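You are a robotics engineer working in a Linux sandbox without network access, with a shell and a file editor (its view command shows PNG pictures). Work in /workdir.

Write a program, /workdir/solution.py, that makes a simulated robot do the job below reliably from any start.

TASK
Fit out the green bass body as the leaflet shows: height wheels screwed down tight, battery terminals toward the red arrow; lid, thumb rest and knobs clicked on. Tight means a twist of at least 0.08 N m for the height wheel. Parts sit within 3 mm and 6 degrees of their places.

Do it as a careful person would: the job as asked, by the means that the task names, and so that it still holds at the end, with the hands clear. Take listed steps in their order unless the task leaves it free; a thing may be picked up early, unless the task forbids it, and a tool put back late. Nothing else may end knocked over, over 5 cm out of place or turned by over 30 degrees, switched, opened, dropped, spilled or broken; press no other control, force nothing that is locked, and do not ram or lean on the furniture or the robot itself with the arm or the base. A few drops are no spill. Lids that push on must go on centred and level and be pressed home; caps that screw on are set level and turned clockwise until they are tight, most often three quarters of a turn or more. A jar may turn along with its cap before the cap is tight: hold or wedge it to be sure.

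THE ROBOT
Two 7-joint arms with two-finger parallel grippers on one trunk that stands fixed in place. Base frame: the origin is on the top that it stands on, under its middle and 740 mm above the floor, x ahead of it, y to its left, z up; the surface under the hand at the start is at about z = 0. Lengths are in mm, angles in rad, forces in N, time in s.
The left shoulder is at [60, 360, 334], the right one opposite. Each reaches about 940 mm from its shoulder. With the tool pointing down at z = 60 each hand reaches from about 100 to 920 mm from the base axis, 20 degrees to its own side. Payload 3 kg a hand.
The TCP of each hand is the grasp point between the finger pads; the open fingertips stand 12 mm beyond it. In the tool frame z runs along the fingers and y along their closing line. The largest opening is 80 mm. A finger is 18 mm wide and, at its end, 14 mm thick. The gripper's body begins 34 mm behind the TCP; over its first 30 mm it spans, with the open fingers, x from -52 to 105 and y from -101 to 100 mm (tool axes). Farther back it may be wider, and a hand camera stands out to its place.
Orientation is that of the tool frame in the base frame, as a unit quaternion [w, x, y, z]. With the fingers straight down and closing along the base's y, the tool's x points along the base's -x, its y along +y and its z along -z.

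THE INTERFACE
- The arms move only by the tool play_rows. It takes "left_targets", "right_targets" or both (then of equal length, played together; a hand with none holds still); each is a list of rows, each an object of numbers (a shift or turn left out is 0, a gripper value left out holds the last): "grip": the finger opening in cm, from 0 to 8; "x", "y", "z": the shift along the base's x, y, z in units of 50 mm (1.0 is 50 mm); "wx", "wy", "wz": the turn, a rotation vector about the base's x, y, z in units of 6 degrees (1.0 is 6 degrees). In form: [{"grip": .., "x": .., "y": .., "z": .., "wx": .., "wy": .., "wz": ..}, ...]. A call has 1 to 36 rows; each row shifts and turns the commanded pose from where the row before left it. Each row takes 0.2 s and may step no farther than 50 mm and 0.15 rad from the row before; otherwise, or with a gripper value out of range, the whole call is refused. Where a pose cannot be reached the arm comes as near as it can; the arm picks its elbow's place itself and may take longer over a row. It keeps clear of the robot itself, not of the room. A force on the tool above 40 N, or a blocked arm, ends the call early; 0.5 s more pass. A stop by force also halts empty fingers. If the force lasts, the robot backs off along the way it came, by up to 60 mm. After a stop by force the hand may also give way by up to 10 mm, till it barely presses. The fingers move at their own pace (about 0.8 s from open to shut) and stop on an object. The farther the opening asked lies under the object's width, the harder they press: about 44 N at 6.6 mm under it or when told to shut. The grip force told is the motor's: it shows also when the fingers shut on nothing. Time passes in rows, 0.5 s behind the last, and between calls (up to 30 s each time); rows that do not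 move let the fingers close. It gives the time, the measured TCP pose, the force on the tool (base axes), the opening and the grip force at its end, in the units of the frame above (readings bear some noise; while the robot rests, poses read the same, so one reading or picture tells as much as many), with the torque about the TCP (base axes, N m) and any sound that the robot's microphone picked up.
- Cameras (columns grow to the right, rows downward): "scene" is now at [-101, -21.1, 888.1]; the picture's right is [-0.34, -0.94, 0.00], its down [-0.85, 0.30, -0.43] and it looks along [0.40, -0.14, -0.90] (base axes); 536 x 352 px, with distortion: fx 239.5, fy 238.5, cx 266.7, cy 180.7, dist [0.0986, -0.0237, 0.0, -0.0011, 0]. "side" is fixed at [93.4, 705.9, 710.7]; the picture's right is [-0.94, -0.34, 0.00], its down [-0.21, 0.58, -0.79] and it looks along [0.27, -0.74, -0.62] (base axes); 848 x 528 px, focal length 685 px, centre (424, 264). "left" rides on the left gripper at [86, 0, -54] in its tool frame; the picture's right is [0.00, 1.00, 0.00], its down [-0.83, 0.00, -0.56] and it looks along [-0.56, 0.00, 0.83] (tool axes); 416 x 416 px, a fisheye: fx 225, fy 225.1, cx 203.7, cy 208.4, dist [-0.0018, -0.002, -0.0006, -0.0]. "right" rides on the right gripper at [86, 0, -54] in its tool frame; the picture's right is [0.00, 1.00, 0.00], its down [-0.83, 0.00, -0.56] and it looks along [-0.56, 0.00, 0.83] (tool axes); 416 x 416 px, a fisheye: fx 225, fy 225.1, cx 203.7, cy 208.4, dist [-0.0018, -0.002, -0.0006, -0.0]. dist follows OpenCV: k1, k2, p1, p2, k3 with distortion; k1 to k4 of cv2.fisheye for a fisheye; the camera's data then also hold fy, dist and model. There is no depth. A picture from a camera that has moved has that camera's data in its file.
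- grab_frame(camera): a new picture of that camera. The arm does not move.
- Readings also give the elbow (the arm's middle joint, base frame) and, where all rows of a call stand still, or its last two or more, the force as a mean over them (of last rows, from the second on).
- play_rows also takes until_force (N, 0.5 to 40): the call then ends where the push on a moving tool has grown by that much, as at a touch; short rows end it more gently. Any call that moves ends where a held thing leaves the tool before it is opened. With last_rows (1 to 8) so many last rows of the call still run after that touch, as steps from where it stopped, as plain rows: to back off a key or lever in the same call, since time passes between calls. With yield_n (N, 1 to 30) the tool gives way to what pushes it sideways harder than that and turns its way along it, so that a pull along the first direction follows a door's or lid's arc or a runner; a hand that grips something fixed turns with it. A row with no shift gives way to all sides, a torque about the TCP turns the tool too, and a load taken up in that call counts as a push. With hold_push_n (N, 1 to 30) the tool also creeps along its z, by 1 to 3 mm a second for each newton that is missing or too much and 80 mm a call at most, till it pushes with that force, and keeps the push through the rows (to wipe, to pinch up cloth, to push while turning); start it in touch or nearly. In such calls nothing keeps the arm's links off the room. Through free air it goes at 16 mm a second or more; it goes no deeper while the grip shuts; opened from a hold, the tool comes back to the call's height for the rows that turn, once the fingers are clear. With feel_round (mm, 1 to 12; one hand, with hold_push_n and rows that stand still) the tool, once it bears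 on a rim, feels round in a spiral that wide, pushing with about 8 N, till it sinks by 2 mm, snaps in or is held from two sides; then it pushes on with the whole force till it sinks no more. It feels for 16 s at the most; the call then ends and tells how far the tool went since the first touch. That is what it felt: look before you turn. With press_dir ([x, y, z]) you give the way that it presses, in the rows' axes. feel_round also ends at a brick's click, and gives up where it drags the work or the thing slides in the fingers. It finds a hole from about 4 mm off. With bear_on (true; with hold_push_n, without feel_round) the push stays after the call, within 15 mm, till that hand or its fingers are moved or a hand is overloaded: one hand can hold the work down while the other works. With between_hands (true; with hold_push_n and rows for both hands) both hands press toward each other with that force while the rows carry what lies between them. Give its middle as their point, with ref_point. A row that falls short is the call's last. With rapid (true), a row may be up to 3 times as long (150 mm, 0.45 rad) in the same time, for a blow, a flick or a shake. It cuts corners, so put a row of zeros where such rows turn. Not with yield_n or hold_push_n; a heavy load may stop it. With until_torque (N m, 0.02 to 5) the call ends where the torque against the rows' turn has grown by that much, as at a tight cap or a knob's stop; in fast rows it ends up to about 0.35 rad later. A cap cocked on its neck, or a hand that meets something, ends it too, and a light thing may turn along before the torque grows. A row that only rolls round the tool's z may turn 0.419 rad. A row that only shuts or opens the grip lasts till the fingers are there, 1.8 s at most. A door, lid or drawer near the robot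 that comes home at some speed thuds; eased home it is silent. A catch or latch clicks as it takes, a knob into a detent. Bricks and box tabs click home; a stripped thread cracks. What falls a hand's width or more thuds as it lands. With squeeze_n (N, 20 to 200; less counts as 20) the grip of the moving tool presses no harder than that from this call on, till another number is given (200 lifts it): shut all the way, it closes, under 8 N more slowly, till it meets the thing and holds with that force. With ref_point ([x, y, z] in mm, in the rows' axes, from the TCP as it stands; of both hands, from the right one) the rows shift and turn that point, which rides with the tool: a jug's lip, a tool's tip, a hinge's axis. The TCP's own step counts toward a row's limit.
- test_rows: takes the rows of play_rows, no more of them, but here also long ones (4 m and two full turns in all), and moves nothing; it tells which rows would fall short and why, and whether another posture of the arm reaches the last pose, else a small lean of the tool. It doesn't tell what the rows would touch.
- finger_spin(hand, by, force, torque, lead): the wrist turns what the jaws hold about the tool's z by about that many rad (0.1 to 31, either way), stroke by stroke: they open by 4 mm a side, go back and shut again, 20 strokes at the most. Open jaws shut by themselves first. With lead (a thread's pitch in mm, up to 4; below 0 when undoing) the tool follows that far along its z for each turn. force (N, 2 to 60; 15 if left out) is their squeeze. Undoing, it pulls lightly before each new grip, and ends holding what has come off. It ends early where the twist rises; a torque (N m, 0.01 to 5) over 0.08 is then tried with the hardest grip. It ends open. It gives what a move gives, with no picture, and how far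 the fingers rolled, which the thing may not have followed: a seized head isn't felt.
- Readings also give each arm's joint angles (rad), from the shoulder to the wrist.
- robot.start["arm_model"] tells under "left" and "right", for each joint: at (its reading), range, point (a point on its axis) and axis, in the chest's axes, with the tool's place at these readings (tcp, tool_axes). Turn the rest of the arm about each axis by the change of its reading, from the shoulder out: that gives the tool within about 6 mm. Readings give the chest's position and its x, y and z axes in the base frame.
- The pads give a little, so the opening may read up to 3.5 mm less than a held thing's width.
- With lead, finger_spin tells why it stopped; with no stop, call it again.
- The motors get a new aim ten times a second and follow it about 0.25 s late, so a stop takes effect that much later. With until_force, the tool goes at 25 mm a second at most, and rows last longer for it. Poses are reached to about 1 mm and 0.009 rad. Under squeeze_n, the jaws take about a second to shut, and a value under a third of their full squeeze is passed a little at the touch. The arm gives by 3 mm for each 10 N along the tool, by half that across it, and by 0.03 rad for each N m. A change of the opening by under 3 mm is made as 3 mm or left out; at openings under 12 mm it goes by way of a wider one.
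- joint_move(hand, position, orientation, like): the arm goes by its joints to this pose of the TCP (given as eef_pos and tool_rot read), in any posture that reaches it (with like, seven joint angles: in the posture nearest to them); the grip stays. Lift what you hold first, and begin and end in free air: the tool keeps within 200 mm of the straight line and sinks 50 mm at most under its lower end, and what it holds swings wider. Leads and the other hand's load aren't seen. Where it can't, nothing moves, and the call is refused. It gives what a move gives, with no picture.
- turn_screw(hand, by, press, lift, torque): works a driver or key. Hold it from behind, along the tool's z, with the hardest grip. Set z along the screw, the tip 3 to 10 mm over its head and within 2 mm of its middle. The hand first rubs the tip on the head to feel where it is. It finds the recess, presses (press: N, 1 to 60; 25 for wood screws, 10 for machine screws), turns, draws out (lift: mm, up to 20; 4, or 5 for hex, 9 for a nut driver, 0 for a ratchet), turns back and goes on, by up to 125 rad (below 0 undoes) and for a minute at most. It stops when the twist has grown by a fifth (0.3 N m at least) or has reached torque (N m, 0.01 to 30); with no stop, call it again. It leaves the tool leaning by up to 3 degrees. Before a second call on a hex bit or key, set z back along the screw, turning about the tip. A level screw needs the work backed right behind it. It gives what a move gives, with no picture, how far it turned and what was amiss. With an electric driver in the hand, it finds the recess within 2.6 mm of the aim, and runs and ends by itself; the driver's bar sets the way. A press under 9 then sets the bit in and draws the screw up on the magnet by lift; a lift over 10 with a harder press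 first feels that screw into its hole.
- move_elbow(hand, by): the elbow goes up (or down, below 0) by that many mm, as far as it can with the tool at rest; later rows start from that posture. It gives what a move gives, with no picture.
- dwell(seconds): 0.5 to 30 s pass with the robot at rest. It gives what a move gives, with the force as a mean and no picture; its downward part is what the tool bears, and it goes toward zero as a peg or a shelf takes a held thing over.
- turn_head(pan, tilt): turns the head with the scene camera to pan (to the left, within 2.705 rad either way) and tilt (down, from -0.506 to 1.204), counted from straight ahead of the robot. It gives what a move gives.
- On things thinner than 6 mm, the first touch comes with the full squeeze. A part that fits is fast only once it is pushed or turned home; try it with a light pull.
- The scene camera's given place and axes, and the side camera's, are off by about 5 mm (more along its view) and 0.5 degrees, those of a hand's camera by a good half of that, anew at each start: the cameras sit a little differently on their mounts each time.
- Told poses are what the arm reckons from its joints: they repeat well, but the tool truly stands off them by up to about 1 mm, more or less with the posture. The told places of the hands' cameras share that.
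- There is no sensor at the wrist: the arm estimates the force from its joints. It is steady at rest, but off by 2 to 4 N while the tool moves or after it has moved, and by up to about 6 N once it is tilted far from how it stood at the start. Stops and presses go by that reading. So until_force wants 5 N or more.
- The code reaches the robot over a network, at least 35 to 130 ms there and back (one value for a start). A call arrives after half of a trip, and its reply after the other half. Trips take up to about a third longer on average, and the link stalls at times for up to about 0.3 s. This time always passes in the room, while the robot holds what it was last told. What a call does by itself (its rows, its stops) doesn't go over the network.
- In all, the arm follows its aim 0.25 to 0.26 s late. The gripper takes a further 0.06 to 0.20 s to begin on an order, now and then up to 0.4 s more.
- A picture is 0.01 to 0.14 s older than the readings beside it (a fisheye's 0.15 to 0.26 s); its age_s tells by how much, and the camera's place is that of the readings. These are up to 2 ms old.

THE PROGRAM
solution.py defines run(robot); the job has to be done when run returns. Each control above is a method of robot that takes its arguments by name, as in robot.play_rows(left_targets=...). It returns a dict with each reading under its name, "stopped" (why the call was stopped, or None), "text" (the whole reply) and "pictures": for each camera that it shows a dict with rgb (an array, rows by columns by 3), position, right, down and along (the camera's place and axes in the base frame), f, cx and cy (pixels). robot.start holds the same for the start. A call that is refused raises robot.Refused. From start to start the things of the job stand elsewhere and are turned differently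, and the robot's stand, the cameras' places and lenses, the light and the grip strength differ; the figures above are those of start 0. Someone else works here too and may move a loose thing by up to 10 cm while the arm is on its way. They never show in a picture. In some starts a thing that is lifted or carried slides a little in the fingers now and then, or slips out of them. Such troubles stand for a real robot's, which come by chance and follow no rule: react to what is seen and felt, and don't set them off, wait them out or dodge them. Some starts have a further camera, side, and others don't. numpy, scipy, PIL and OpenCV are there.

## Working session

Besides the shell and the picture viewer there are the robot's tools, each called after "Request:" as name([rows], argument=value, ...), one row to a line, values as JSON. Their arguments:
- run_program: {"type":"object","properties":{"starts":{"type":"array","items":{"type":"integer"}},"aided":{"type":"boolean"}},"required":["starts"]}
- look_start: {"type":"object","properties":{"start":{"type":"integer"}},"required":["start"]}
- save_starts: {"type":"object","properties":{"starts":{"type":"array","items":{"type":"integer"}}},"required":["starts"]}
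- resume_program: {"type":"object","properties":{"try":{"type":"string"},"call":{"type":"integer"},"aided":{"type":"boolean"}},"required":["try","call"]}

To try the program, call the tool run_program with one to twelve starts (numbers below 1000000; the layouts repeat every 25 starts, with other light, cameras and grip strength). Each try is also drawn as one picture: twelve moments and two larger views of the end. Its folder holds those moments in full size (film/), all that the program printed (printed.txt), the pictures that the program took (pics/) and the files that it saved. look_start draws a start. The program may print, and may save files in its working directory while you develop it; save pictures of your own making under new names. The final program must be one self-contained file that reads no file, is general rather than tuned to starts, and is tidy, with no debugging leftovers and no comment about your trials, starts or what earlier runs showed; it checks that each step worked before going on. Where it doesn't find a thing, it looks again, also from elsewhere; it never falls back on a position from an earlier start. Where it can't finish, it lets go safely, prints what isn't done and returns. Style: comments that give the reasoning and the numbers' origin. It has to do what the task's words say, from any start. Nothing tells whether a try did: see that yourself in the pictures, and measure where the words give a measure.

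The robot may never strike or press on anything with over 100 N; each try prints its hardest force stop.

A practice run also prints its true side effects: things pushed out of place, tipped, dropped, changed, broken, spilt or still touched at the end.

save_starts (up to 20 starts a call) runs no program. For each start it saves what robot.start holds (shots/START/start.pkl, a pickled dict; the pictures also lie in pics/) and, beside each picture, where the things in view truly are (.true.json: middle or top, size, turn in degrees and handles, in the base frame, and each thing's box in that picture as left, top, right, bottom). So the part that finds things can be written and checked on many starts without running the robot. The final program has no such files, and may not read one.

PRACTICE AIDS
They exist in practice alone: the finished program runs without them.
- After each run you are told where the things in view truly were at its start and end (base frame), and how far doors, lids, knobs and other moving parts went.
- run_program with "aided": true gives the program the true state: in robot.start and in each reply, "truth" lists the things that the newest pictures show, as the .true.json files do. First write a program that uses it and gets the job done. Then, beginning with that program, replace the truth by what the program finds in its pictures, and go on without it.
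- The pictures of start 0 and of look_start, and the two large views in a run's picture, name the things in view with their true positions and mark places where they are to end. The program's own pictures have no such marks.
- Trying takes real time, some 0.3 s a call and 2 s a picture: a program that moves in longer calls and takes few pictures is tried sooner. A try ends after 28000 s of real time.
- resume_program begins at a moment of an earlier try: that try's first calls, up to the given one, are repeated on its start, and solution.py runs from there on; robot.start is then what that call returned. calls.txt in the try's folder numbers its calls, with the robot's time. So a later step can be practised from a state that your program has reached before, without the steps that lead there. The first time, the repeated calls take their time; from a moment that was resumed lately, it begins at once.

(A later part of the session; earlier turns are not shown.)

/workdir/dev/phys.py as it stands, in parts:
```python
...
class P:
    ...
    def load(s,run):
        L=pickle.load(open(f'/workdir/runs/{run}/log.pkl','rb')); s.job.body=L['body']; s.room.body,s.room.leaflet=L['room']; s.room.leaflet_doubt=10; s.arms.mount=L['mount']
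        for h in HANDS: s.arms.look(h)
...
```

Request:
run_program(starts=[0,26,2,3,4,5,6,7,8,9,10,11], aided=true)

```text
start 0: the program ran to its end; ended at 152 s after 110 calls; force stops 0; side effects: none; picture: runs/009_start0/film.png
truly, at the start (base frame, mm): pickup pad middle [111.0, -560.0, 6.0], turned -48.0 degrees; soapbar pickup middle [495.0, -656.0, 10.0], turned 120.0 degrees; pickup pad middle [393.0, -483.0, 6.0], turned -70.0 degrees; soapbar pickup middle [548.0, -553.0, 10.0], turned -176.0 degrees; bridge bar middle [311.0, 108.0, 6.0], turned -90.0 degrees; saddle middle [404.0, 283.0, 8.0], turned 54.0 degrees; saddle middle [178.0, 139.0, 8.0], turned -108.0 degrees; saddle middle [222.0, 207.0, 8.0], turned 177.0 degrees; saddle middle [440.0, 300.0, 8.0], turned -49.0 degrees; tailpiece middle [322.0, 199.0, 7.0], turned 58.0 degrees; nine-volt battery middle [396.0, -660.0, 9.0], turned -96.0 degrees; height wheel middle [133.0, 272.0, 4.0], turned 54.0 degrees; height wheel middle [628.0, 190.0, 4.0], turned -132.0 degrees; battery lid middle [221.0, -481.0, 7.0], turned -97.0 degrees; wooden thumb rest middle [418.0, 116.0, 8.0], turned 130.0 degrees; black knurled knob middle [584.0, 98.0, 9.0], turned -138.0 degrees
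truly, at the end (base frame, mm): pickup pad middle [111.0, -560.0, 6.0], turned -48.0 degrees; soapbar pickup middle [495.0, -656.0, 10.0], turned 120.0 degrees; pickup pad middle [393.0, -483.0, 6.0], turned -70.0 degrees; soapbar pickup middle [548.0, -553.0, 10.0], turned -176.0 degrees; bridge bar middle [311.0, 108.0, 6.0], turned -90.0 degrees; saddle middle [404.0, 283.0, 8.0], turned 54.0 degrees; saddle middle [178.0, 139.0, 8.0], turned -108.0 degrees; saddle middle [222.0, 207.0, 8.0], turned 177.0 degrees; saddle middle [440.0, 300.0, 8.0], turned -49.0 degrees; tailpiece middle [322.0, 199.0, 7.0], turned 58.0 degrees; nine-volt battery middle [396.0, -660.0, 9.0], turned -96.0 degrees; height wheel middle [133.0, 272.0, 4.0], turned 54.0 degrees; height wheel middle [628.0, 190.0, 4.0], turned -132.0 degrees; battery lid middle [221.0, -481.0, 7.0], turned -97.0 degrees; wooden thumb rest middle [418.0, 116.0, 8.0], turned 130.0 degrees; black knurled knob middle [584.0, 98.0, 9.0], turned -138.0 degrees
left [ 325.26 -174.4    -0.01] 0.21 0.9
right [ 323.96 -175.32   -0.02] 0.02 0.88

start 26: the program ran to its end; ended at 134 s after 101 calls; force stops 0; side effects: none; picture: runs/009_start26/film.png
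truly, at the start (base frame, mm): pickup pad middle [239.0, -439.0, 6.0], turned -4.0 degrees; soapbar pickup middle [598.0, -404.0, 10.0], turned -120.0 degrees; pickup pad middle [434.0, -517.0, 6.0], turned -62.0 degrees; soapbar pickup middle [557.0, -544.0, 10.0], turned 97.0 degrees; bridge bar middle [441.0, 179.0, 6.0], turned 79.0 degrees; saddle middle [644.0, 250.0, 8.0], turned -163.0 degrees; saddle middle [544.0, 142.0, 8.0], turned 128.0 degrees; saddle middle [113.0, 83.0, 8.0], turned -119.0 degrees; saddle middle [369.0, 303.0, 8.0], turned 109.0 degrees; tailpiece middle [226.0, 195.0, 7.0], turned -86.0 degrees; nine-volt battery middle [143.0, -466.0, 9.0], turned 141.0 degrees; height wheel middle [63.0, -55.0, 4.0], turned 109.0 degrees; height wheel middle [317.0, 180.0, 4.0], turned 73.0 degrees; battery lid middle [386.0, -410.0, 7.0], turned 86.0 degrees; wooden thumb rest middle [455.0, 289.0, 8.0], turned -75.0 degrees; black knurled knob middle [560.0, 315.0, 9.0], turned 101.0 degrees
truly, at the end (base frame, mm): pickup pad middle [239.0, -439.0, 6.0], turned -4.0 degrees; soapbar pickup middle [598.0, -404.0, 10.0], turned -120.0 degrees; pickup pad middle [434.0, -517.0, 6.0], turned -62.0 degrees; soapbar pickup middle [557.0, -544.0, 10.0], turned 97.0 degrees; bridge bar middle [441.0, 179.0, 6.0], turned 79.0 degrees; saddle middle [644.0, 250.0, 8.0], turned -163.0 degrees; saddle middle [544.0, 142.0, 8.0], turned 128.0 degrees; saddle middle [113.0, 83.0, 8.0], turned -119.0 degrees; saddle middle [369.0, 303.0, 8.0], turned 109.0 degrees; tailpiece middle [226.0, 195.0, 7.0], turned -86.0 degrees; nine-volt battery middle [143.0, -466.0, 9.0], turned 141.0 degrees; height wheel middle [63.0, -55.0, 4.0], turned 109.0 degrees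; height wheel middle [317.0, 180.0, 4.0], turned 73.0 degrees; battery lid middle [386.0, -410.0, 7.0], turned 86.0 degrees; wooden thumb rest middle [455.0, 289.0, 8.0], turned -75.0 degrees; black knurled knob middle [560.0, 315.0, 9.0], turned 101.0 degrees
left [ 324.49 -123.96    0.02] -0.01 0.8
right [ 325.52 -123.5    -0.01] -0.13 0.84

start 2: the program ran to its end; ended at 143 s after 104 calls; force stops 0; side effects: none; picture: runs/009_start2/film.png
truly, at the start (base frame, mm): pickup pad middle [510.0, -354.0, 6.0], turned 111.0 degrees; soapbar pickup middle [240.0, -315.0, 10.0], turned 63.0 degrees; pickup pad middle [264.0, -218.0, 6.0], turned -83.0 degrees; soapbar pickup middle [671.0, -286.0, 10.0], turned -10.0 degrees; bridge bar middle [346.0, 437.0, 6.0], turned 77.0 degrees; saddle middle [449.0, 531.0, 8.0], turned -124.0 degrees; saddle middle [471.0, 428.0, 8.0], turned -174.0 degrees; saddle middle [507.0, 500.0, 8.0], turned 36.0 degrees; saddle middle [341.0, 551.0, 8.0], turned -64.0 degrees; tailpiece middle [119.0, 195.0, 7.0], turned -145.0 degrees; nine-volt battery middle [466.0, -231.0, 9.0], turned 41.0 degrees; height wheel middle [640.0, 370.0, 4.0], turned 167.0 degrees; height wheel middle [588.0, 386.0, 4.0], turned 116.0 degrees; battery lid middle [123.0, -186.0, 7.0], turned -14.0 degrees; wooden thumb rest middle [691.0, 384.0, 8.0], turned 82.0 degrees; black knurled knob middle [414.0, 620.0, 9.0], turned 76.0 degrees
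truly, at the end (base frame, mm): pickup pad middle [510.0, -354.0, 6.0], turned 111.0 degrees; soapbar pickup middle [240.0, -315.0, 10.0], turned 63.0 degrees; pickup pad middle [264.0, -218.0, 6.0], turned -83.0 degrees; soapbar pickup middle [671.0, -286.0, 10.0], turned -10.0 degrees; bridge bar middle [346.0, 437.0, 6.0], turned 77.0 degrees; saddle middle [449.0, 531.0, 8.0], turned -124.0 degrees; saddle middle [471.0, 428.0, 8.0], turned -174.0 degrees; saddle middle [507.0, 500.0, 8.0], turned 36.0 degrees; saddle middle [341.0, 551.0, 8.0], turned -64.0 degrees; tailpiece middle [119.0, 195.0, 7.0], turned -145.0 degrees; nine-volt battery middle [466.0, -231.0, 9.0], turned 41.0 degrees; height wheel middle [640.0, 370.0, 4.0], turned 167.0 degrees; height wheel middle [588.0, 386.0, 4.0], turned 116.0 degrees; battery lid middle [123.0, -186.0, 7.0], turned -14.0 degrees; wooden thumb rest middle [691.0, 384.0, 8.0], turned 82.0 degrees; black knurled knob middle [414.0, 620.0, 9.0], turned 76.0 degrees
left [375.49  76.63   0.01] -0.01 0.85
right [375.84  73.99  -0.01] -0.26 0.84

start 3: the program crashed; ended at 369 s after 297 calls; force stops 0; side effects: none; picture: runs/009_start3/film.png
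truly, at the start (base frame, mm): pickup pad middle [608.0, -469.0, 6.0], turned 35.0 degrees; soapbar pickup middle [457.0, -649.0, 10.0], turned 99.0 degrees; pickup pad middle [310.0, -517.0, 6.0], turned -80.0 degrees; soapbar pickup middle [84.0, -484.0, 10.0], turned -71.0 degrees; bridge bar middle [337.0, 137.0, 6.0], turned 164.0 degrees; saddle middle [526.0, 328.0, 8.0], turned -109.0 degrees; saddle middle [321.0, 317.0, 8.0], turned 73.0 degrees; saddle middle [479.0, 136.0, 8.0], turned -161.0 degrees; saddle middle [211.0, 194.0, 8.0], turned -83.0 degrees; tailpiece middle [598.0, 119.0, 7.0], turned -153.0 degrees; nine-volt battery middle [410.0, -480.0, 9.0], turned -93.0 degrees; height wheel middle [535.0, 146.0, 4.0], turned -139.0 degrees; height wheel middle [544.0, 240.0, 4.0], turned -125.0 degrees; battery lid middle [324.0, -604.0, 7.0], turned -116.0 degrees; wooden thumb rest middle [421.0, 196.0, 8.0], turned -94.0 degrees; black knurled knob middle [372.0, 232.0, 9.0], turned -170.0 degrees
truly, at the end (base frame, mm): pickup pad middle [608.0, -469.0, 6.0], turned 35.0 degrees; soapbar pickup middle [457.0, -649.0, 10.0], turned 99.0 degrees; pickup pad middle [310.0, -517.0, 6.0], turned -80.0 degrees; soapbar pickup middle [84.0, -484.0, 10.0], turned -71.0 degrees; bridge bar middle [338.0, -55.0, 74.0], turned 89.0 degrees; saddle middle [367.0, -56.0, 82.0], turned -91.0 degrees; saddle middle [321.0, 317.0, 8.0], turned 73.0 degrees; saddle middle [347.0, -55.0, 82.0], turned 89.0 degrees; saddle middle [211.0, 194.0, 8.0], turned -83.0 degrees; tailpiece middle [598.0, 119.0, 7.0], turned -153.0 degrees; nine-volt battery middle [432.0, -73.0, 35.0], turned 89.0 degrees; height wheel middle [275.0, -55.0, 57.0], turned 71.0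 degrees; height wheel middle [370.0, -75.0, 49.0], turned 172.0 degrees; battery lid middle [324.0, -604.0, 7.0], turned -116.0 degrees; wooden thumb rest middle [421.0, 196.0, 8.0], turned -94.0 degrees; black knurled knob middle [372.0, 232.0, 9.0], turned -170.0 degrees
0.06] -0.07 0.71
  grip 25.8 36.4 [-0.6, -1.7, 0.2]
  held closed [-0.01 -0.35  0.03] -0.4 0.63 w 25.8
  held lifted [-0.09 -0.3  -0.01] -0.44 0.68 w 25.8
  body [-0.57  1.1   0.02] 0.36 tool yaw 179
  held hover [-0.05 -0.32 -0.08] -0.48 0.64 w 25.8
  body2 [ 0.01 -0.09 -0.02] 0.32
  probe 65.0/68.1:-0,2,6 60.0/68.1:-1,6,18
  probe 67.1/68.1:-0,1,3 66.1/68.1:-1,2,5 65.1/68.0:-2,0,7 64.1/68.0:-2,1,9
  truth bridge [  2.35 120.35  73.99] 89.0 0 [68.0, 79.0]
SADDLE left [479. 136.]
  fit saddle [ 0.17 -0.6  -0.04] -0.65 0.5
  fit saddle [ 0.71 -0.61  0.03] 1.64 0.58
  fit saddle [ 0.21 -0.66  0.32] 0.25 0.55
  grip 15.1 37.0 [-0.2, -0.6, -0.3]
  held closed [ 0.46 -0.48  0.02] 0.52 0.44 w 15.1
  held lifted [ 0.75 -0.39 -0.06] -1.18 0.49 w 15.1
  body [-0.31  0.87  0.02] 0.35 tool yaw 180
  on [-0.11 -0.29  0.25] 0.25
  held hover [-0.3   0.21  0.  ] -0.6 0.3 w 15.1
  body2 [ 0.52 -0.16  0.03] 0.31
  probe 71.1/72.1:-1,1,3 70.1/72.1:-1,2,6 69.1/72.0:-2,2,8
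  truth saddle [  9.5  120.97  81.74] 89.0 0 [74.0, 89.0]
SADDLE left [526. 328.]
  fit saddle [-0.37  0.01 -0.06] -1.53 0.49
  fit saddle [ 0.45 -0.29 -0.05] -0.16 0.57
  fit saddle [-0.29 -0.16  0.38] -0.29 0.52
  grip 15.1 37.3 [-2.5, -1.3, 1.9]
  held closed [ 0.81 -0.47 -0.03] -0.35 0.41 w 15.1
  held lifted [ 0.94 -0.28 -0.09] -0.12 0.43 w 15.1
  body [-0.44  1.    0.01] 0.31 tool yaw 179
  on [-0.84 -0.12  0.23] 0.17
  held hover [-0.52  0.08  0.03] -0.29 0.21 w 15.1
  body2 [ 0.39 -0.37 -0.04] 0.31
  probe 71.7/72.1:0,1,1 70.7/71.9:2,1,2 69.7/71.9:2,1,2 68.7/71.5:1,2,5 67.7/71.5:1,3,8 66.7/71.5:-0,4,10
  truth saddle [ 29.66 119.29  81.77] -91.0 0 [74.0, 89.0]
TAILPIECE left [598. 119.]
Traceback (most recent call last):
  File "solution.py", line 22, in run
    h=p.take(TAILPIECE); p.hover(h,lying(0,177.3,45),63); p.probe(h,49,3); p.probe(h,41,1,8); p.release(h)
  File "/workdir/dev/phys.py", line 134, in take
    h,xy=s.easy(kind); print(kind.name.upper(),h,np.array(xy)); s.pick(h,kind,xy,squeeze); return h
                                                                ~~~~~~^^^^^^^^^^^^^^^^^^^
  File "/workdir/dev/phys.py", line 34, in pick
    c,j,tools,yaw=best; th.pose=lying(*th.place,yaw); p0=th.pose
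    ^^^^^^^^^^^^^
ValueError: not enough values to unpack (expected 4, got 1)

start 4: the program ran to its end; ended at 149 s after 107 calls; force stops 0; side effects: none; picture: runs/009_start4/film.png
truly, at the start (base frame, mm): pickup pad middle [408.0, -430.0, 6.0], turned -111.0 degrees; soapbar pickup middle [407.0, -524.0, 10.0], turned 35.0 degrees; pickup pad middle [305.0, -467.0, 6.0], turned -117.0 degrees; soapbar pickup middle [128.0, -509.0, 10.0], turned 7.0 degrees; bridge bar middle [399.0, 158.0, 6.0], turned -94.0 degrees; saddle middle [283.0, 315.0, 8.0], turned 88.0 degrees; saddle middle [64.0, 117.0, 8.0], turned 22.0 degrees; saddle middle [246.0, 164.0, 8.0], turned -6.0 degrees; saddle middle [320.0, 357.0, 8.0], turned 168.0 degrees; tailpiece middle [541.0, 182.0, 7.0], turned 175.0 degrees; nine-volt battery middle [186.0, -618.0, 9.0], turned 122.0 degrees; height wheel middle [229.0, 217.0, 4.0], turned 49.0 degrees; height wheel middle [231.0, 280.0, 4.0], turned -116.0 degrees; battery lid middle [317.0, -563.0, 7.0], turned 111.0 degrees; wooden thumb rest middle [421.0, 258.0, 8.0], turned -173.0 degrees; black knurled knob middle [295.0, 212.0, 9.0], turned 87.0 degrees
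truly, at the end (base frame, mm): pickup pad middle [408.0, -430.0, 6.0], turned -111.0 degrees; soapbar pickup middle [407.0, -524.0, 10.0], turned 35.0 degrees; pickup pad middle [305.0, -467.0, 6.0], turned -117.0 degrees; soapbar pickup middle [128.0, -509.0, 10.0], turned 7.0 degrees; bridge bar middle [399.0, 158.0, 6.0], turned -94.0 degrees; saddle middle [283.0, 315.0, 8.0], turned 88.0 degrees; saddle middle [64.0, 117.0, 8.0], turned 22.0 degrees; saddle middle [246.0, 164.0, 8.0], turned -6.0 degrees; saddle middle [320.0, 357.0, 8.0], turned 168.0 degrees; tailpiece middle [541.0, 182.0, 7.0], turned 175.0 degrees; nine-volt battery middle [186.0, -618.0, 9.0], turned 122.0 degrees; height wheel middle [229.0, 217.0, 4.0], turned 49.0 degrees; height wheel middle [231.0, 280.0, 4.0], turned -116.0 degrees; battery lid middle [317.0, -563.0, 7.0], turned 111.0 degrees; wooden thumb rest middle [421.0, 258.0, 8.0], turned -173.0 degrees; black knurled knob middle [295.0, 212.0, 9.0], turned 87.0 degrees
left [ 274.94 -123.68   -0.02] 0.09 0.87
right [ 274.44 -122.48    0.01] 0.07 0.82

start 5: the program ran to its end; ended at 141 s after 103 calls; force stops 0; side effects: none; picture: runs/009_start5/film.png
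truly, at the start (base frame, mm): pickup pad middle [146.0, -248.0, 6.0], turned 31.0 degrees; soapbar pickup middle [650.0, -377.0, 10.0], turned 157.0 degrees; pickup pad middle [346.0, -261.0, 6.0], turned -127.0 degrees; soapbar pickup middle [434.0, -401.0, 10.0], turned -104.0 degrees; bridge bar middle [347.0, 512.0, 6.0], turned -166.0 degrees; saddle middle [496.0, 500.0, 8.0], turned 77.0 degrees; saddle middle [197.0, 492.0, 8.0], turned 155.0 degrees; saddle middle [230.0, 513.0, 8.0], turned -80.0 degrees; saddle middle [540.0, 531.0, 8.0], turned -18.0 degrees; tailpiece middle [506.0, 392.0, 7.0], turned -70.0 degrees; nine-volt battery middle [564.0, -213.0, 9.0], turned 134.0 degrees; height wheel middle [544.0, 483.0, 4.0], turned 142.0 degrees; height wheel middle [293.0, 399.0, 4.0], turned -99.0 degrees; battery lid middle [317.0, -418.0, 7.0], turned -1.0 degrees; wooden thumb rest middle [686.0, 432.0, 8.0], turned -93.0 degrees; black knurled knob middle [617.0, 378.0, 9.0], turned -108.0 degrees
truly, at the end (base frame, mm): pickup pad middle [146.0, -248.0, 6.0], turned 31.0 degrees; soapbar pickup middle [650.0, -377.0, 10.0], turned 157.0 degrees; pickup pad middle [346.0, -261.0, 6.0], turned -127.0 degrees; soapbar pickup middle [434.0, -401.0, 10.0], turned -104.0 degrees; bridge bar middle [347.0, 512.0, 6.0], turned -166.0 degrees; saddle middle [496.0, 500.0, 8.0], turned 77.0 degrees; saddle middle [197.0, 492.0, 8.0], turned 155.0 degrees; saddle middle [230.0, 513.0, 8.0], turned -80.0 degrees; saddle middle [540.0, 531.0, 8.0], turned -18.0 degrees; tailpiece middle [506.0, 392.0, 7.0], turned -70.0 degrees; nine-volt battery middle [564.0, -213.0, 9.0], turned 134.0 degrees; height wheel middle [544.0, 483.0, 4.0], turned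 142.0 degrees; height wheel middle [293.0, 399.0, 4.0], turned -99.0 degrees; battery lid middle [317.0, -418.0, 7.0], turned -1.0 degrees; wooden thumb rest middle [686.0, 432.0, 8.0], turned -93.0 degrees; black knurled knob middle [617.0, 378.0, 9.0], turned -108.0 degrees
left [374.81  76.2    0.03] 0.0 0.86
right [373.8   76.89   0.05] -0.23 0.89

start 6: the program ran to its end; ended at 144 s after 99 calls; force stops 0; side effects: none; picture: runs/009_start6/film.png
truly, at the start (base frame, mm): pickup pad middle [194.0, -225.0, 6.0], turned 42.0 degrees; soapbar pickup middle [514.0, -236.0, 10.0], turned 79.0 degrees; pickup pad middle [346.0, -226.0, 6.0], turned -90.0 degrees; soapbar pickup middle [604.0, -377.0, 10.0], turned 64.0 degrees; bridge bar middle [431.0, 349.0, 6.0], turned 118.0 degrees; saddle middle [290.0, 366.0, 8.0], turned -168.0 degrees; saddle middle [287.0, 400.0, 8.0], turned -178.0 degrees; saddle middle [214.0, 471.0, 8.0], turned -122.0 degrees; saddle middle [524.0, 458.0, 8.0], turned 172.0 degrees; tailpiece middle [654.0, 487.0, 7.0], turned 76.0 degrees; nine-volt battery middle [278.0, -319.0, 9.0], turned 55.0 degrees; height wheel middle [316.0, 327.0, 4.0], turned 88.0 degrees; height wheel middle [425.0, 500.0, 4.0], turned 66.0 degrees; battery lid middle [367.0, -368.0, 7.0], turned -38.0 degrees; wooden thumb rest middle [435.0, 419.0, 8.0], turned -9.0 degrees; black knurled knob middle [446.0, 594.0, 9.0], turned 120.0 degrees
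truly, at the end (base frame, mm): pickup pad middle [194.0, -225.0, 6.0], turned 42.0 degrees; soapbar pickup middle [514.0, -236.0, 10.0], turned 79.0 degrees; pickup pad middle [346.0, -226.0, 6.0], turned -90.0 degrees; soapbar pickup middle [604.0, -377.0, 10.0], turned 64.0 degrees; bridge bar middle [431.0, 349.0, 6.0], turned 118.0 degrees; saddle middle [290.0, 366.0, 8.0], turned -168.0 degrees; saddle middle [287.0, 400.0, 8.0], turned -178.0 degrees; saddle middle [214.0, 471.0, 8.0], turned -122.0 degrees; saddle middle [524.0, 458.0, 8.0], turned 172.0 degrees; tailpiece middle [654.0, 487.0, 7.0], turned 76.0 degrees; nine-volt battery middle [278.0, -319.0, 9.0], turned 55.0 degrees; height wheel middle [316.0, 327.0, 4.0], turned 88.0 degrees; height wheel middle [425.0, 500.0, 4.0], turned 66.0 degrees; battery lid middle [367.0, -368.0, 7.0], turned -38.0 degrees; wooden thumb rest middle [435.0, 419.0, 8.0], turned -9.0 degrees; black knurled knob middle [446.0, 594.0, 9.0], turned 120.0 degrees
left [375.75  76.23  -0.02] -0.09 0.8
right [376.21  75.3   -0.06] 0.16 0.86
no clear way for the right arm

start 7: the program ran to its end; ended at 151 s after 107 calls; force stops 0; side effects: none; picture: runs/009_start7/film.png
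truly, at the start (base frame, mm): pickup pad middle [304.0, -591.0, 6.0], turned 101.0 degrees; soapbar pickup middle [98.0, -501.0, 10.0], turned -101.0 degrees; pickup pad middle [270.0, -525.0, 6.0], turned -95.0 degrees; soapbar pickup middle [466.0, -565.0, 10.0], turned 1.0 degrees; bridge bar middle [401.0, 116.0, 6.0], turned -78.0 degrees; saddle middle [269.0, 293.0, 8.0], turned 24.0 degrees; saddle middle [439.0, 268.0, 8.0], turned 119.0 degrees; saddle middle [603.0, 90.0, 8.0], turned 91.0 degrees; saddle middle [558.0, 120.0, 8.0], turned 49.0 degrees; tailpiece middle [551.0, 239.0, 7.0], turned 39.0 degrees; nine-volt battery middle [125.0, -654.0, 9.0], turned 121.0 degrees; height wheel middle [102.0, -16.0, 4.0], turned -110.0 degrees; height wheel middle [181.0, 174.0, 4.0], turned 131.0 degrees; battery lid middle [604.0, -513.0, 7.0], turned -133.0 degrees; wooden thumb rest middle [241.0, 131.0, 8.0], turned -60.0 degrees; black knurled knob middle [300.0, 125.0, 9.0], turned 97.0 degrees
truly, at the end (base frame, mm): pickup pad middle [304.0, -591.0, 6.0], turned 101.0 degrees; soapbar pickup middle [98.0, -501.0, 10.0], turned -101.0 degrees; pickup pad middle [270.0, -525.0, 6.0], turned -95.0 degrees; soapbar pickup middle [466.0, -565.0, 10.0], turned 1.0 degrees; bridge bar middle [401.0, 116.0, 6.0], turned -78.0 degrees; saddle middle [269.0, 293.0, 8.0], turned 24.0 degrees; saddle middle [439.0, 268.0, 8.0], turned 119.0 degrees; saddle middle [603.0, 90.0, 8.0], turned 91.0 degrees; saddle middle [558.0, 120.0, 8.0], turned 49.0 degrees; tailpiece middle [551.0, 239.0, 7.0], turned 39.0 degrees; nine-volt battery middle [125.0, -654.0, 9.0], turned 121.0 degrees; height wheel middle [102.0, -16.0, 4.0], turned -110.0 degrees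; height wheel middle [181.0, 174.0, 4.0], turned 131.0 degrees; battery lid middle [604.0, -513.0, 7.0], turned -133.0 degrees; wooden thumb rest middle [241.0, 131.0, 8.0], turned -60.0 degrees; black knurled knob middle [300.0, 125.0, 9.0], turned 97.0 degrees
left [ 323.98 -174.42    0.01] -0.3 0.88
right [ 325.75 -172.83    0.01] 0.1 0.87

start 8: the program ran to its end; ended at 276 s after 205 calls; force stops 3, the hardest at 40 N; side effects: none; picture: runs/009_start8/film.png
truly, at the start (base frame, mm): pickup pad middle [379.0, -417.0, 6.0], turned -112.0 degrees; soapbar pickup middle [647.0, -577.0, 10.0], turned 144.0 degrees; pickup pad middle [254.0, -501.0, 6.0], turned -102.0 degrees; soapbar pickup middle [534.0, -573.0, 10.0], turned -156.0 degrees; bridge bar middle [373.0, 172.0, 6.0], turned -55.0 degrees; saddle middle [283.0, 264.0, 8.0], turned -20.0 degrees; saddle middle [325.0, 247.0, 8.0], turned 123.0 degrees; saddle middle [267.0, 187.0, 8.0], turned 27.0 degrees; saddle middle [522.0, 308.0, 8.0], turned -49.0 degrees; tailpiece middle [525.0, 238.0, 7.0], turned -95.0 degrees; nine-volt battery middle [164.0, -444.0, 9.0], turned 77.0 degrees; height wheel middle [557.0, 160.0, 4.0], turned -98.0 degrees; height wheel middle [478.0, 127.0, 4.0], turned -139.0 degrees; battery lid middle [399.0, -599.0, 7.0], turned -113.0 degrees; wooden thumb rest middle [475.0, 193.0, 8.0], turned -177.0 degrees; black knurled knob middle [473.0, 369.0, 9.0], turned 177.0 degrees
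truly, at the end (base frame, mm): pickup pad middle [379.0, -417.0, 6.0], turned -112.0 degrees; soapbar pickup middle [647.0, -577.0, 10.0], turned 144.0 degrees; pickup pad middle [272.0, -500.0, 6.0], turned -103.0 degrees; soapbar pickup middle [554.0, -500.0, 10.0], turned -156.0 degrees; bridge bar middle [394.0, 206.0, 6.0], turned -55.0 degrees; saddle middle [283.0, 264.0, 8.0], turned -20.0 degrees; saddle middle [325.0, 247.0, 8.0], turned 123.0 degrees; saddle middle [267.0, 187.0, 8.0], turned 27.0 degrees; saddle middle [603.0, 305.0, 8.0], turned -49.0 degrees; tailpiece middle [530.0, 239.0, 7.0], turned -96.0 degrees; nine-volt battery middle [164.0, -444.0, 9.0], turned 77.0 degrees; height wheel middle [557.0, 160.0, 4.0], turned -98.0 degrees; height wheel middle [478.0, 127.0, 4.0], turned -139.0 degrees; battery lid middle [433.0, -599.0, 7.0], turned -113.0 degrees; wooden thumb rest middle [457.0, 180.0, 8.0], turned -177.0 degrees; black knurled knob middle [494.0, 403.0, 9.0], turned 177.0 degrees
 0 [-4.35  0.56 11.78] [-0.75  0.16  0.78]
drag saddle lean 22 pull [40.  0.  0.] tool [39.73 -0.41  0.01] part [40.  0.  0.] 0.0 0 [-3.97  0.08 11.74] [-2.67 -0.62 10.24]
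drag saddle lean -22 pull [40.  0.  0.] tool [38.97 -0.6   0.16] part [39. -2.  0.] 0.0 0 [-0.83  1.37  8.67] [-4.33  2.27  7.47]
Traceback (most recent call last):
  File "solution.py", line 4, in attempt
    try: f()
         ~^^
  File "solution.py", line 26, in <lambda>
    attempt(lambda:p.drag(kind,lean,press))
                   ~~~~~~^^^^^^^^^^^^^^^^^
  File "/workdir/dev/phys.py", line 148, in drag
    c,j,t,yaw=best
    ^^^^^^^^^
ValueError: not enough values to unpack (expected 4, got 1)
drag black knob lean 22 pull [20.   34.64  0.  ] tool [21.51 34.53  0.25] part [21. 34.  0.] 0.0 0 [-4.45 -0.65 13.05] [-1.85 -2.05 10.85]
drag bridge lean 22 pull [20.   34.64  0.  ] tool [21.31 34.4  -0.02] part [21. 34.  0.] 0.0 0 [-3.08 -0.06 13.91] [-0.68 -2.16 10.91]
135 t=184.3 dwell {'seconds': 0.6} -> pos [388.9, -360.5, 340.1] F [-1.5, -0.8, -0.1] w 80.0 g 0.0 left_mean force: [-2.46, -0.17, 11.21] | right_mean force: [-1.48, -0.91, -0.19] | stops so far: 2, the hardest at 40 N | stopped (left hand): the force on the tool passed its limit at 40 N (the readings are from after the stop); the commanded pose is now the measured one
drag tailpiece lean -22 pull [40.  0.  0.] tool [40.65 -0.47 -0.04] part [5. 1. 0.] -1.0 0 [-3.36 -0.31 10.39] [-2.26 -0.11 -0.51]
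drag pickup lean 22 push [ 0. 40.  0.] tool [-0.03 38.65  0.12] part [ 0. 39.  0.] 0.0 0 [1.08 0.62 7.13] [-0.52 -2.58  5.83]
drag pickup lean 22 push [20.   34.64  0.  ] tool [19.8  32.67 -0.04] part [20. 34.  0.] 0.0 0 [-2.3   2.8  13.68] [-2.2  -3.7  12.28]
drag pad lean 22 pull [40.  0.  0.] tool [38.66 -0.29 -0.21] part [18.  1.  0.] -1.0 0 [1.72 2.07 4.58] [-3.68 -0.33  6.98]
drag thumb rest lean 22 push [-34.64 -20.     0.  ] tool [-31.91 -19.31  -0.11] part [-18. -13.   0.] 0.0 0 [-5.69  0.37 12.53] [5.51 3.27 9.33]
200 t=271.6 play_rows {'right_targets': '10 rows {"x": 0.08}'} -> pos [430.5, -599.8, 28.7] F [0.0, -0.5, 1.4] w 0.0 g 0.1 right joints allow a turn about the tool's z of: [6.283, -0.698] | stops so far: 3, the hardest at 40 N | stopped in row 10 (right hand): the force on the tool passed its limit at 40 N (the readings are from after the stop); the commanded pose is now the measured one
drag lid lean 22 pull [40.  0.  0.] tool [36.37  0.14  0.36] part [34.  0.  0.] 0.0 0 [-2.67  1.94 10.51] [ 1.03 -0.86  0.91]

start 9: the program ran to its end; ended at 249 s after 242 calls; force stops 0; side effects: bd knob0 is still touched; picture: runs/009_start9/film.png
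truly, at the start (base frame, mm): pickup pad middle [242.0, -304.0, 6.0], turned -142.0 degrees; soapbar pickup middle [529.0, -219.0, 10.0], turned -96.0 degrees; pickup pad middle [397.0, -320.0, 6.0], turned -63.0 degrees; soapbar pickup middle [654.0, -238.0, 10.0], turned 162.0 degrees; bridge bar middle [482.0, 524.0, 6.0], turned -162.0 degrees; saddle middle [204.0, 374.0, 8.0], turned -167.0 degrees; saddle middle [364.0, 480.0, 8.0], turned 139.0 degrees; saddle middle [574.0, 316.0, 8.0], turned 115.0 degrees; saddle middle [570.0, 371.0, 8.0], turned -132.0 degrees; tailpiece middle [650.0, 428.0, 7.0], turned -121.0 degrees; nine-volt battery middle [101.0, -11.0, 9.0], turned -24.0 degrees; height wheel middle [246.0, 499.0, 4.0], turned 127.0 degrees; height wheel middle [432.0, 352.0, 4.0], turned 89.0 degrees; battery lid middle [146.0, -102.0, 7.0], turned -46.0 degrees; wooden thumb rest middle [487.0, 366.0, 8.0], turned -78.0 degrees; black knurled knob middle [361.0, 365.0, 9.0], turned 96.0 degrees
truly, at the end (base frame, mm): pickup pad middle [242.0, -304.0, 6.0], turned -142.0 degrees; soapbar pickup middle [529.0, -219.0, 10.0], turned -96.0 degrees; pickup pad middle [397.0, -320.0, 6.0], turned -63.0 degrees; soapbar pickup middle [654.0, -238.0, 10.0], turned 162.0 degrees; bridge bar middle [482.0, 524.0, 6.0], turned -162.0 degrees; saddle middle [204.0, 374.0, 8.0], turned -167.0 degrees; saddle middle [364.0, 480.0, 8.0], turned 139.0 degrees; saddle middle [574.0, 316.0, 8.0], turned 115.0 degrees; saddle middle [570.0, 371.0, 8.0], turned -132.0 degrees; tailpiece middle [650.0, 428.0, 7.0], turned -121.0 degrees; nine-volt battery middle [101.0, -11.0, 9.0], turned -24.0 degrees; height wheel middle [246.0, 499.0, 4.0], turned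 127.0 degrees; height wheel middle [421.0, 197.0, 53.0], turned 90.0 degrees; battery lid middle [146.0, -102.0, 7.0], turned -46.0 degrees; wooden thumb rest middle [453.0, 75.0, 54.0], turned -90.0 degrees; black knurled knob middle [391.0, -358.0, 333.0], turned -43.0 degrees
eat',None,B)
    ~~~~~~~~^^^^^^^^^^^^^^
  File "/workdir/dev/sol.py", line 819, in travel
    reply = self.call("joint_move", hand=hand, position=(goal[:3, 3] - self.bias[hand]).tolist(),
                      orientation=[w, x, y, z], like=like.tolist())
  File "/workdir/dev/sol.py", line 664, in call
    raise Trouble(f"{name} was refused: {why}") from why
sol.Trouble: joint_move was refused: it found no way there; nothing moved
TAILPIECE left [650. 428.]
Traceback (most recent call last):
  File "solution.py", line 4, in attempt
    try: f()
         ~^^
  File "solution.py", line 35, in <lambda>
    attempt(lambda:tol(TAILPIECE,lying(0,177.3,45),63,60,((1,0),(0,1.5),(-2,0),(0,-3))))
                   ~~~^^^^^^^^^^^^^^^^^^^^^^^^^^^^^^^^^^^^^^^^^^^^^^^^^^^^^^^^^^^^^^^^^
  File "solution.py", line 29, in tol
    h=p.take(kind); g=p.hover(h,seat,entry); up=entry-seat[2,3]
  File "/workdir/dev/phys.py", line 134, in take
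    h,xy=s.easy(kind); print(kind.name.upper(),h,np.array(xy)); s.pick(h,kind,xy,squeeze); return h
                                                                ~~~~~~^^^^^^^^^^^^^^^^^^^
  File "/workdir/dev/phys.py", line 34, in pick
    c,j,tools,yaw=best; th.pose=lying(*th.place,yaw); p0=th.pose
    ^^^^^^^^^^^^^
ValueError: not enough values to unpack (expected 4, got 1)
THUMB REST left [487. 366.]
  fit thumb rest [ 0.76 -0.25  0.29] -0.41 0.55
  fit thumb rest [ 0.63 -0.24  0.27] -0.19 0.52
  fit thumb rest [ 0.64 -0.27  0.58] -0.31 0.6
  grip 14.3 30.7 [-0.1, 0.6, 1.6]
  held closed [0.07 0.45 0.03] 0.65 0.42 w 14.3
  held lifted [0.13 0.3  0.01] 0.47 0.47 w 14.3
  body [ 0.5  -0.15 -0.19] 0.71 tool yaw -90
  held hover [0.2  0.44 0.04] 0.41 0.24 w 14.3
  body2 [0.01 0.01 0.14] 0.6
 off (1, 0) [ 0.72 -0.21 10.65]
  probe 55.1/54.7:-0,-0,1 53.6/52.9:-0,-0,1 52.1/52.9:-1,0,4 50.6/51.8:-4,0,7 49.1/51.8:-6,2,11
 off (0, 1.5) [-0.67  1.86  9.34]
  probe 53.8/54.2:-0,0,0 52.3/53.5:-0,-0,1 50.8/53.1:-1,-0,5 49.3/53.0:0,-2,7 47.8/52.5:-2,-1,12
 off (-2, 0) [-1.88  0.3  10.25]
  probe 54.7/55.0:0,0,0 53.2/53.7:-1,0,2 51.7/52.8:2,-1,2 50.2/52.4:1,1,5 48.7/51.6:1,2,7 47.2/48.8:4,1,4 46.0/48.3:4,1,4
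 off (0, -3) [ 0.27 -3.69 10.05]
  probe 54.5/54.7:-0,-0,1 53.0/53.8:-0,-1,1 51.5/53.7:-1,0,6 50.0/53.7:-2,1,9 48.5/53.6:-2,-1,12
  held end [0.14 0.49 0.01] 0.39 0.24 w 14.3
  probe 53.9/53.6:0,-0,1 51.9/51.7:0,-1,2 49.9/49.8:1,-1,2 47.9/47.3:-0,-0,2 45.9/46.7:-0,-1,4 45.0/46.6:-2,-2,7
  truth thumb rest [78.49 -0.92 54.27] -90.0 0 [46.0, 61.0]

start 10: the program ran to its end; ended at 204 s after 122 calls; force stops 0; side effects: none; picture: runs/009_start10/film.png
truly, at the start (base frame, mm): pickup pad middle [141.0, -568.0, 6.0], turned 155.0 degrees; soapbar pickup middle [335.0, -616.0, 10.0], turned 116.0 degrees; pickup pad middle [375.0, -535.0, 6.0], turned -100.0 degrees; soapbar pickup middle [221.0, -458.0, 10.0], turned -114.0 degrees; bridge bar middle [632.0, 257.0, 6.0], turned -23.0 degrees; saddle middle [175.0, 280.0, 8.0], turned -14.0 degrees; saddle middle [555.0, 205.0, 8.0], turned 120.0 degrees; saddle middle [183.0, 235.0, 8.0], turned -4.0 degrees; saddle middle [596.0, 88.0, 8.0], turned -136.0 degrees; tailpiece middle [376.0, 302.0, 7.0], turned -163.0 degrees; nine-volt battery middle [49.0, -216.0, 9.0], turned -78.0 degrees; height wheel middle [221.0, 166.0, 4.0], turned -87.0 degrees; height wheel middle [439.0, 110.0, 4.0], turned 25.0 degrees; battery lid middle [235.0, -585.0, 7.0], turned 93.0 degrees; wooden thumb rest middle [136.0, 143.0, 8.0], turned -168.0 degrees; black knurled knob middle [457.0, 170.0, 9.0], turned -165.0 degrees
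truly, at the end (base frame, mm): pickup pad middle [141.0, -568.0, 6.0], turned 155.0 degrees; soapbar pickup middle [335.0, -616.0, 10.0], turned 116.0 degrees; pickup pad middle [375.0, -535.0, 6.0], turned -100.0 degrees; soapbar pickup middle [221.0, -458.0, 10.0], turned -114.0 degrees; bridge bar middle [632.0, 257.0, 6.0], turned -23.0 degrees; saddle middle [175.0, 280.0, 8.0], turned -14.0 degrees; saddle middle [555.0, 205.0, 8.0], turned 120.0 degrees; saddle middle [183.0, 235.0, 8.0], turned -4.0 degrees; saddle middle [596.0, 88.0, 8.0], turned -136.0 degrees; tailpiece middle [376.0, 302.0, 7.0], turned -163.0 degrees; nine-volt battery middle [49.0, -216.0, 9.0], turned -78.0 degrees; height wheel middle [221.0, 166.0, 4.0], turned -87.0 degrees; height wheel middle [439.0, 110.0, 4.0], turned 25.0 degrees; battery lid middle [235.0, -585.0, 7.0], turned 93.0 degrees; wooden thumb rest middle [136.0, 143.0, 8.0], turned -168.0 degrees; black knurled knob middle [457.0, 170.0, 9.0], turned -165.0 degrees
left [ 325.53 -173.93   -0.  ] 0.16 0.88
right [ 324.14 -174.7    -0.03] 0.05 0.85
no clear way for the right arm
no clear way for the right arm
no clear way for the right arm
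no clear way for the right arm
no clear way for the right arm
no clear way for the right arm

start 11: the program ran to its end; ended at 131 s after 97 calls; force stops 0; side effects: none; picture: runs/009_start11/film.png
truly, at the start (base frame, mm): pickup pad middle [437.0, -494.0, 6.0], turned -81.0 degrees; soapbar pickup middle [401.0, -411.0, 10.0], turned -96.0 degrees; pickup pad middle [196.0, -437.0, 6.0], turned -98.0 degrees; soapbar pickup middle [558.0, -551.0, 10.0], turned -142.0 degrees; bridge bar middle [403.0, 241.0, 6.0], turned 163.0 degrees; saddle middle [465.0, 114.0, 8.0], turned -49.0 degrees; saddle middle [267.0, 309.0, 8.0], turned 169.0 degrees; saddle middle [560.0, 116.0, 8.0], turned 148.0 degrees; saddle middle [613.0, 150.0, 8.0], turned -59.0 degrees; tailpiece middle [352.0, 365.0, 7.0], turned -97.0 degrees; nine-volt battery middle [344.0, -580.0, 9.0], turned 51.0 degrees; height wheel middle [243.0, 201.0, 4.0], turned 20.0 degrees; height wheel middle [307.0, 235.0, 4.0], turned -63.0 degrees; battery lid middle [422.0, -575.0, 7.0], turned 49.0 degrees; wooden thumb rest middle [189.0, 238.0, 8.0], turned 62.0 degrees; black knurled knob middle [469.0, 217.0, 9.0], turned -9.0 degrees
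truly, at the end (base frame, mm): pickup pad middle [437.0, -494.0, 6.0], turned -81.0 degrees; soapbar pickup middle [401.0, -411.0, 10.0], turned -96.0 degrees; pickup pad middle [196.0, -437.0, 6.0], turned -98.0 degrees; soapbar pickup middle [558.0, -551.0, 10.0], turned -142.0 degrees; bridge bar middle [403.0, 241.0, 6.0], turned 163.0 degrees; saddle middle [465.0, 114.0, 8.0], turned -49.0 degrees; saddle middle [267.0, 309.0, 8.0], turned 169.0 degrees; saddle middle [560.0, 116.0, 8.0], turned 148.0 degrees; saddle middle [613.0, 150.0, 8.0], turned -59.0 degrees; tailpiece middle [352.0, 365.0, 7.0], turned -97.0 degrees; nine-volt battery middle [344.0, -580.0, 9.0], turned 51.0 degrees; height wheel middle [243.0, 201.0, 4.0], turned 20.0 degrees; height wheel middle [307.0, 235.0, 4.0], turned -63.0 degrees; battery lid middle [422.0, -575.0, 7.0], turned 49.0 degrees; wooden thumb rest middle [189.0, 238.0, 8.0], turned 62.0 degrees; black knurled knob middle [469.0, 217.0, 9.0], turned -9.0 degrees
left [ 275.22 -123.88    0.01] -0.22 0.85
right [ 277.28 -123.75    0.03] -0.07 0.88
```

```bash
cd /workdir; sed -n '1,45p' runs/009_start3/printed.txt | grep -v "fit \|held " | cut -c1-420; echo; head -30 runs/009_start9/printed.txt | grep -v "fit " | cut -c1-300; grep REFUSED runs/009_start9/spy.txt | cut -c1-300; head -8 runs/009_start8/printed.txt | cut -c1-400; sed -n 20,32p /tmp/top.log
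```

```text
left [ 335.22 -174.22    0.01] -0.41 0.34
right [ 324.76 -172.3    -0.02] -0.25 0.84
BATTERY right [ 410. -480.]
  grip 24.9 37.5 [-1.9, 1.9, 0.8]
  body [0.8  0.49 0.48] 0.8 tool yaw 90
  body2 [-0.35 -0.33  0.04] 0.57
  probe 46.2/46.4:1,-1,-2 44.2/44.4:-1,-1,-3 42.2/42.1:-1,0,-2 40.2/40.2:-2,-0,-1 38.2/38.1:-2,1,-2 36.2/35.8:-2,1,-1 34.5/34.5:-1,-0,-1
  truth battery [104.3  100.97  34.49] 90.0 0 [26.0, 43.0]
HEIGHT WHEEL left [544. 240.]
  grip 21.5 36.4 [-0.3, -0.2, 0.0]
  body [ 0.65 -0.51 -0.02] 0.21 tool yaw 179
  body2 [ 0.53 -0.48  0.11] 0.25
  probe 65.2/67.2:-1,2,7
  probe 66.2/66.8:0,-0,-0 65.2/66.6:2,-2,0 64.2/66.0:2,-2,0 63.2/64.5:2,-2,0 62.2/64.2:3,-2,0 61.2/63.0:4,-3,1 60.2/61.6:4,-3,1 59.2/60.4:4,-3,1 58.2/60.0:5,-4,1 57.2/58.5:7,-4,1 56.2/58.0:7,-4,1 55.2/54.3:7,-4,-5 54.2/53.6:7,-4,-4 53.2/53.0:7,-4,-4 52.2/51.4:7,-4,-4 51.2/51.1:7,-5,-4 50.2/50.2:7,-3,-4 49.2/49.8:6,-2,-1 48.2/49.7:6,-4,2 48.0/49.7:6,-4,2
151 t=195.7 finger_spin {'hand': 'left', 'by': 31, 'force': 15, 'torque': 0.15, 'lead': 1.5} -> pos [375.5, -52.9, 58.1] F [-2.6, 0.4, 2.2] w 5.5 g 37.5 left_mean force: [-0.98, -1.39, 0.29] | right_mean force: [-0.78, 1.42, 0.23] | fingers rolled: 1.815 | strokes: 3 | stopped: the grip shut on nothing
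  spin 0.15 28 [ 39.73 121.21  45.7 ] 172.0 [45.0, 53.0] ['fingers rolled: 1.815', 'strokes: 3', 'stopped: the grip shut on nothing']
  truth height wheel [34.69 99.95 49.02] 172.0 0 [45.0, 53.0]
HEIGHT WHEEL left [535. 146.]
  grip 21.5 36.6 [-0.5, -1.7, -0.1]
  body [ 0.84 -0.14  0.02] 0.21 tool yaw -90
  body2 [ 0.63 -0.01  0.01] 0.09
  probe 63.9/67.5:-1,2,9
  probe 66.5/67.3:-0,1,4
185 t=261.9 finger_spin {'hand': 'left', 'by': 31, 'force': 15, 'torque': 0.15, 'lead': 1.5} -> pos [278.8, -53.5, 71.5] F [-0.4, -0.4, 1.3] w 13.0 g 17.3 left_mean force: [-0.42, -0.47, 1.37] | right_mean force: [-2.1, 1.27, 0.48] | fingers rolled: 3.491 | strokes: 2 | stopped: the grip shut on nothing
  spin 0.15 33 [-57.57 120.56  58.68] -12.0 [45.0, 67.0] ['fingers rolled: 3.491', 'strokes: 2', 'stopped: the grip shut on nothing']
186 t=263.9 finger_spin {'hand': 'left', 'by': 31, 'force': 15, 'torque': 0.3, 'lead': 1.5} -> pos [278.8, -53.5, 71.5] F [-0.4, -0.5, 1.4] w 13.0 g 17.4 left_mean force: [-0.43, -0.43, 1.35] | right_mean force: [-2.08, 1.29, 0.48] | fingers rolled: 0.0 | strokes: 0 | stopped: the jaws are shut, and hold nothing
  spin 0.3 2 [-57.57 120.56  58.68] -12.0 [45.0, 67.0] ['fingers rolled: 0.0', 'strokes: 0', 'stopped: the jaws are shut, and hold nothing']

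left [374.62  76.3   -0.02] 0.11 0.87
right [373.72  75.12  -0.03] -0.22 0.84
HEIGHT WHEEL left [432. 352.]
  grip 21.8 31.3 [-0.3, -0.5, 0.8]
  held closed [ 0.73 -0.04  0.12] 0.0 0.65 w 21.8
  held lifted [0.7  0.02 0.11] -0.0 0.69 w 21.8
  body [ 0.17  0.17 -0.16] 0.77 tool yaw -90
  held hover [0.79 0.02 0.12] -0.0 0.62 w 21.8
  body2 [0.34 0.06 0.13] 0.7
 off (1, 0) [ 1.27 -0.28 20.4 ]
  probe 68.9/68.7:0,-0,0 67.4/67.5:-0,-0,1 65.9/67.2:-2,0,4 64.4/66.9:-3,1,10 62.9/62.0:-2,-0,1 61.4/61.3:-4,-0,2 60.0/60.1:-4,-1,3
 off (0, 1.5) [-0.53  2.02 20.3 ]
  probe 68.8/68.8:0,0,1 67.3/67.5:-0,0,2 65.8/66.7:-1,-1,5 64.3/66.6:-2,-2,7 62.8/63.3:-1,-2,2 61.3/61.3:-0,-3,2 60.0/60.6:-1,-3,3
 off (-2, 0) [-2.12 -0.37 20.3 ]
  probe 68.8/69.0:-0,0,1 67.3/67.7:0,-0,3 65.8/66.8:1,0,5 64.3/65.0:4,0,3 62.8/63.4:4,0,2 61.3/61.6:4,-0,2 60.0/61.0:4,0,3
 off (0, -3) [ 0.77 -3.38 20.1 ]
  probe 68.6/68.9:-0,-0,1 67.1/68.1:0,-0,2 65.6/68.1:-2,0,7 64.1/67.9:-3,1,12
  held end [0.96 0.12 0.1 ] -0.0 0.7 w 21.8
  probe 67.5/67.5:0,-0,1 65.5/66.1:-0,0,2 63.5/63.4:-0,-0,2 61.5/61.4:-0,-0,3 59.5/59.4:-0,-0,3 57.5/57.9:0,1,3 55.5/55.6:-0,1,3 53.5/53.4:0,1,3 51.5/51.3:-0,1,3 49.5/49.3:-2,2,5 49.0/49.3:-1,1,3
  truth height wheel [ 46.41 120.8   53.16] 90.0 0 [49.0, 57.0]
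BLACK KNOB right [361. 365.]
  grip 19.6 30.9 [-0.6, 0.3, 0.3]
  held closed [ 1.37 -0.08 -0.07] 0.0 0.37 w 19.6
  held lifted [-0.08 -0.54  0.24] -0.0 0.31 w 19.6
167 REFUSED joint_move {'hand': 'right', 'position': [217.74, 233.9, 122.62], 'orientation': [-0.0, 1.0, -0.01, -0.0], 'like': [1.44, 0.48, -0.13, 1.98, 0.1, 0.67, -1.88]} it found no way there; nothing moved
left [ 374.56 -124.54    0.  ] -0.42 0.87
right [ 376.22 -123.8     0.01] -0.19 0.86
77 t=112.6 play_rows {'left_targets': '10 rows {"x": 0.08}'} -> pos [523.9, 308.3, 27.4] F [-0.6, 0.0, 0.9] w 0.0 g 0.0 left joints allow a turn about the tool's z of: [1.396, -5.934] | stops so far: 1, the hardest at 40 N | stopped in row 2 (left hand): the force on the tool passed its limit at 40 N (the readings are from after the stop); the commanded pose is now the measured one
drag saddle lean 0 pull [40.  0.  0.] tool [ 0.93 -0.21 -0.04] part [ 2. -1.  0.] 0.0 0 [-4.35  0.56 11.78] [-0.75  0.16  0.78]
drag saddle lean 22 pull [40.  0.  0.] tool [39.73 -0.41  0.01] part [40.  0.  0.] 0.0 0 [-3.97  0.08 11.74] [-2.67 -0.62 10.24]
drag saddle lean -22 pull [40.  0.  0.] tool [38.97 -0.6   0.16] part [39. -2.  0.] 0.0 0 [-0.83  1.37  8.67] [-4.33  2.27  7.47]
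Traceback (most recent call last):
  File "solution.py", line 4, in attempt
    5 root       0 -20       0      0      0 I   0.0   0.0   0:00.00 kworker/R+
17:24:02
MiB Mem :   3984.7 total,   3863.3 free,    216.6 used,     54.5 buff/cache     
MiB Swap:      0.0 total,      0.0 free,      0.0 used.   3768.1 avail Mem 

  PID USER      PR  NI    VIRT    RES    SHR S  %CPU  %MEM     TIME+ COMMAND
    1 root      10 -10   64844  12900   9988 S   0.0   0.3   0:10.62 process_a+
    2 root      20   0       0      0      0 S   0.0   0.0   0:00.00 kthreadd
    3 root      20   0       0      0      0 S   0.0   0.0   0:00.00 pool_work+
    4 root       0 -20       0      0      0 I   0.0   0.0   0:00.00 kworker/R+
    5 root       0 -20       0      0      0 I   0.0   0.0   0:00.00 kworker/R+
17:24:23
MiB Mem :   3984.7 total,   3375.2 free,    532.5 used,    293.7 buff/cache     
```

```bash
cd /workdir; python3 - <<'E'
import pickle
O=pickle.load(open('runs/009_start10/oracle.pkl','rb')); print(len(O))
for o in O[:3]: print(o[0],o[1][:3,3].round(),o[5][:700]); print()
E
```

```text
18
right [ 350. -360.   75.] right hand would fall short: row 17, 18, 19, 20, 21, 22, 23, 24, 25, 26, 27, 28, 29, 30, 31, 32, 33, 34, 35, 36 (row 17: the arm would meet the robot's body; short by 5.0 mm and 0.0 rad; no clear posture reaches the last pose from here)

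right [ 350. -360.   75.] right hand would fall short: row 29, 30, 31, 32, 33, 34, 35, 36 (row 29: the arm would meet the robot's body; short by 3.0 mm and 0.0 rad; no clear posture reaches the last pose from here; it does with the tool turned by [0.0, 0.262, 0.0] rad about the base axes)

right [ 350. -360.   75.] right hand would fall short: row 28, 29, 30, 31, 32, 33, 34, 35, 36 (row 28: the arm would meet the robot's body; short by 5.0 mm and 0.0 rad; no clear posture reaches the last pose from here)
```

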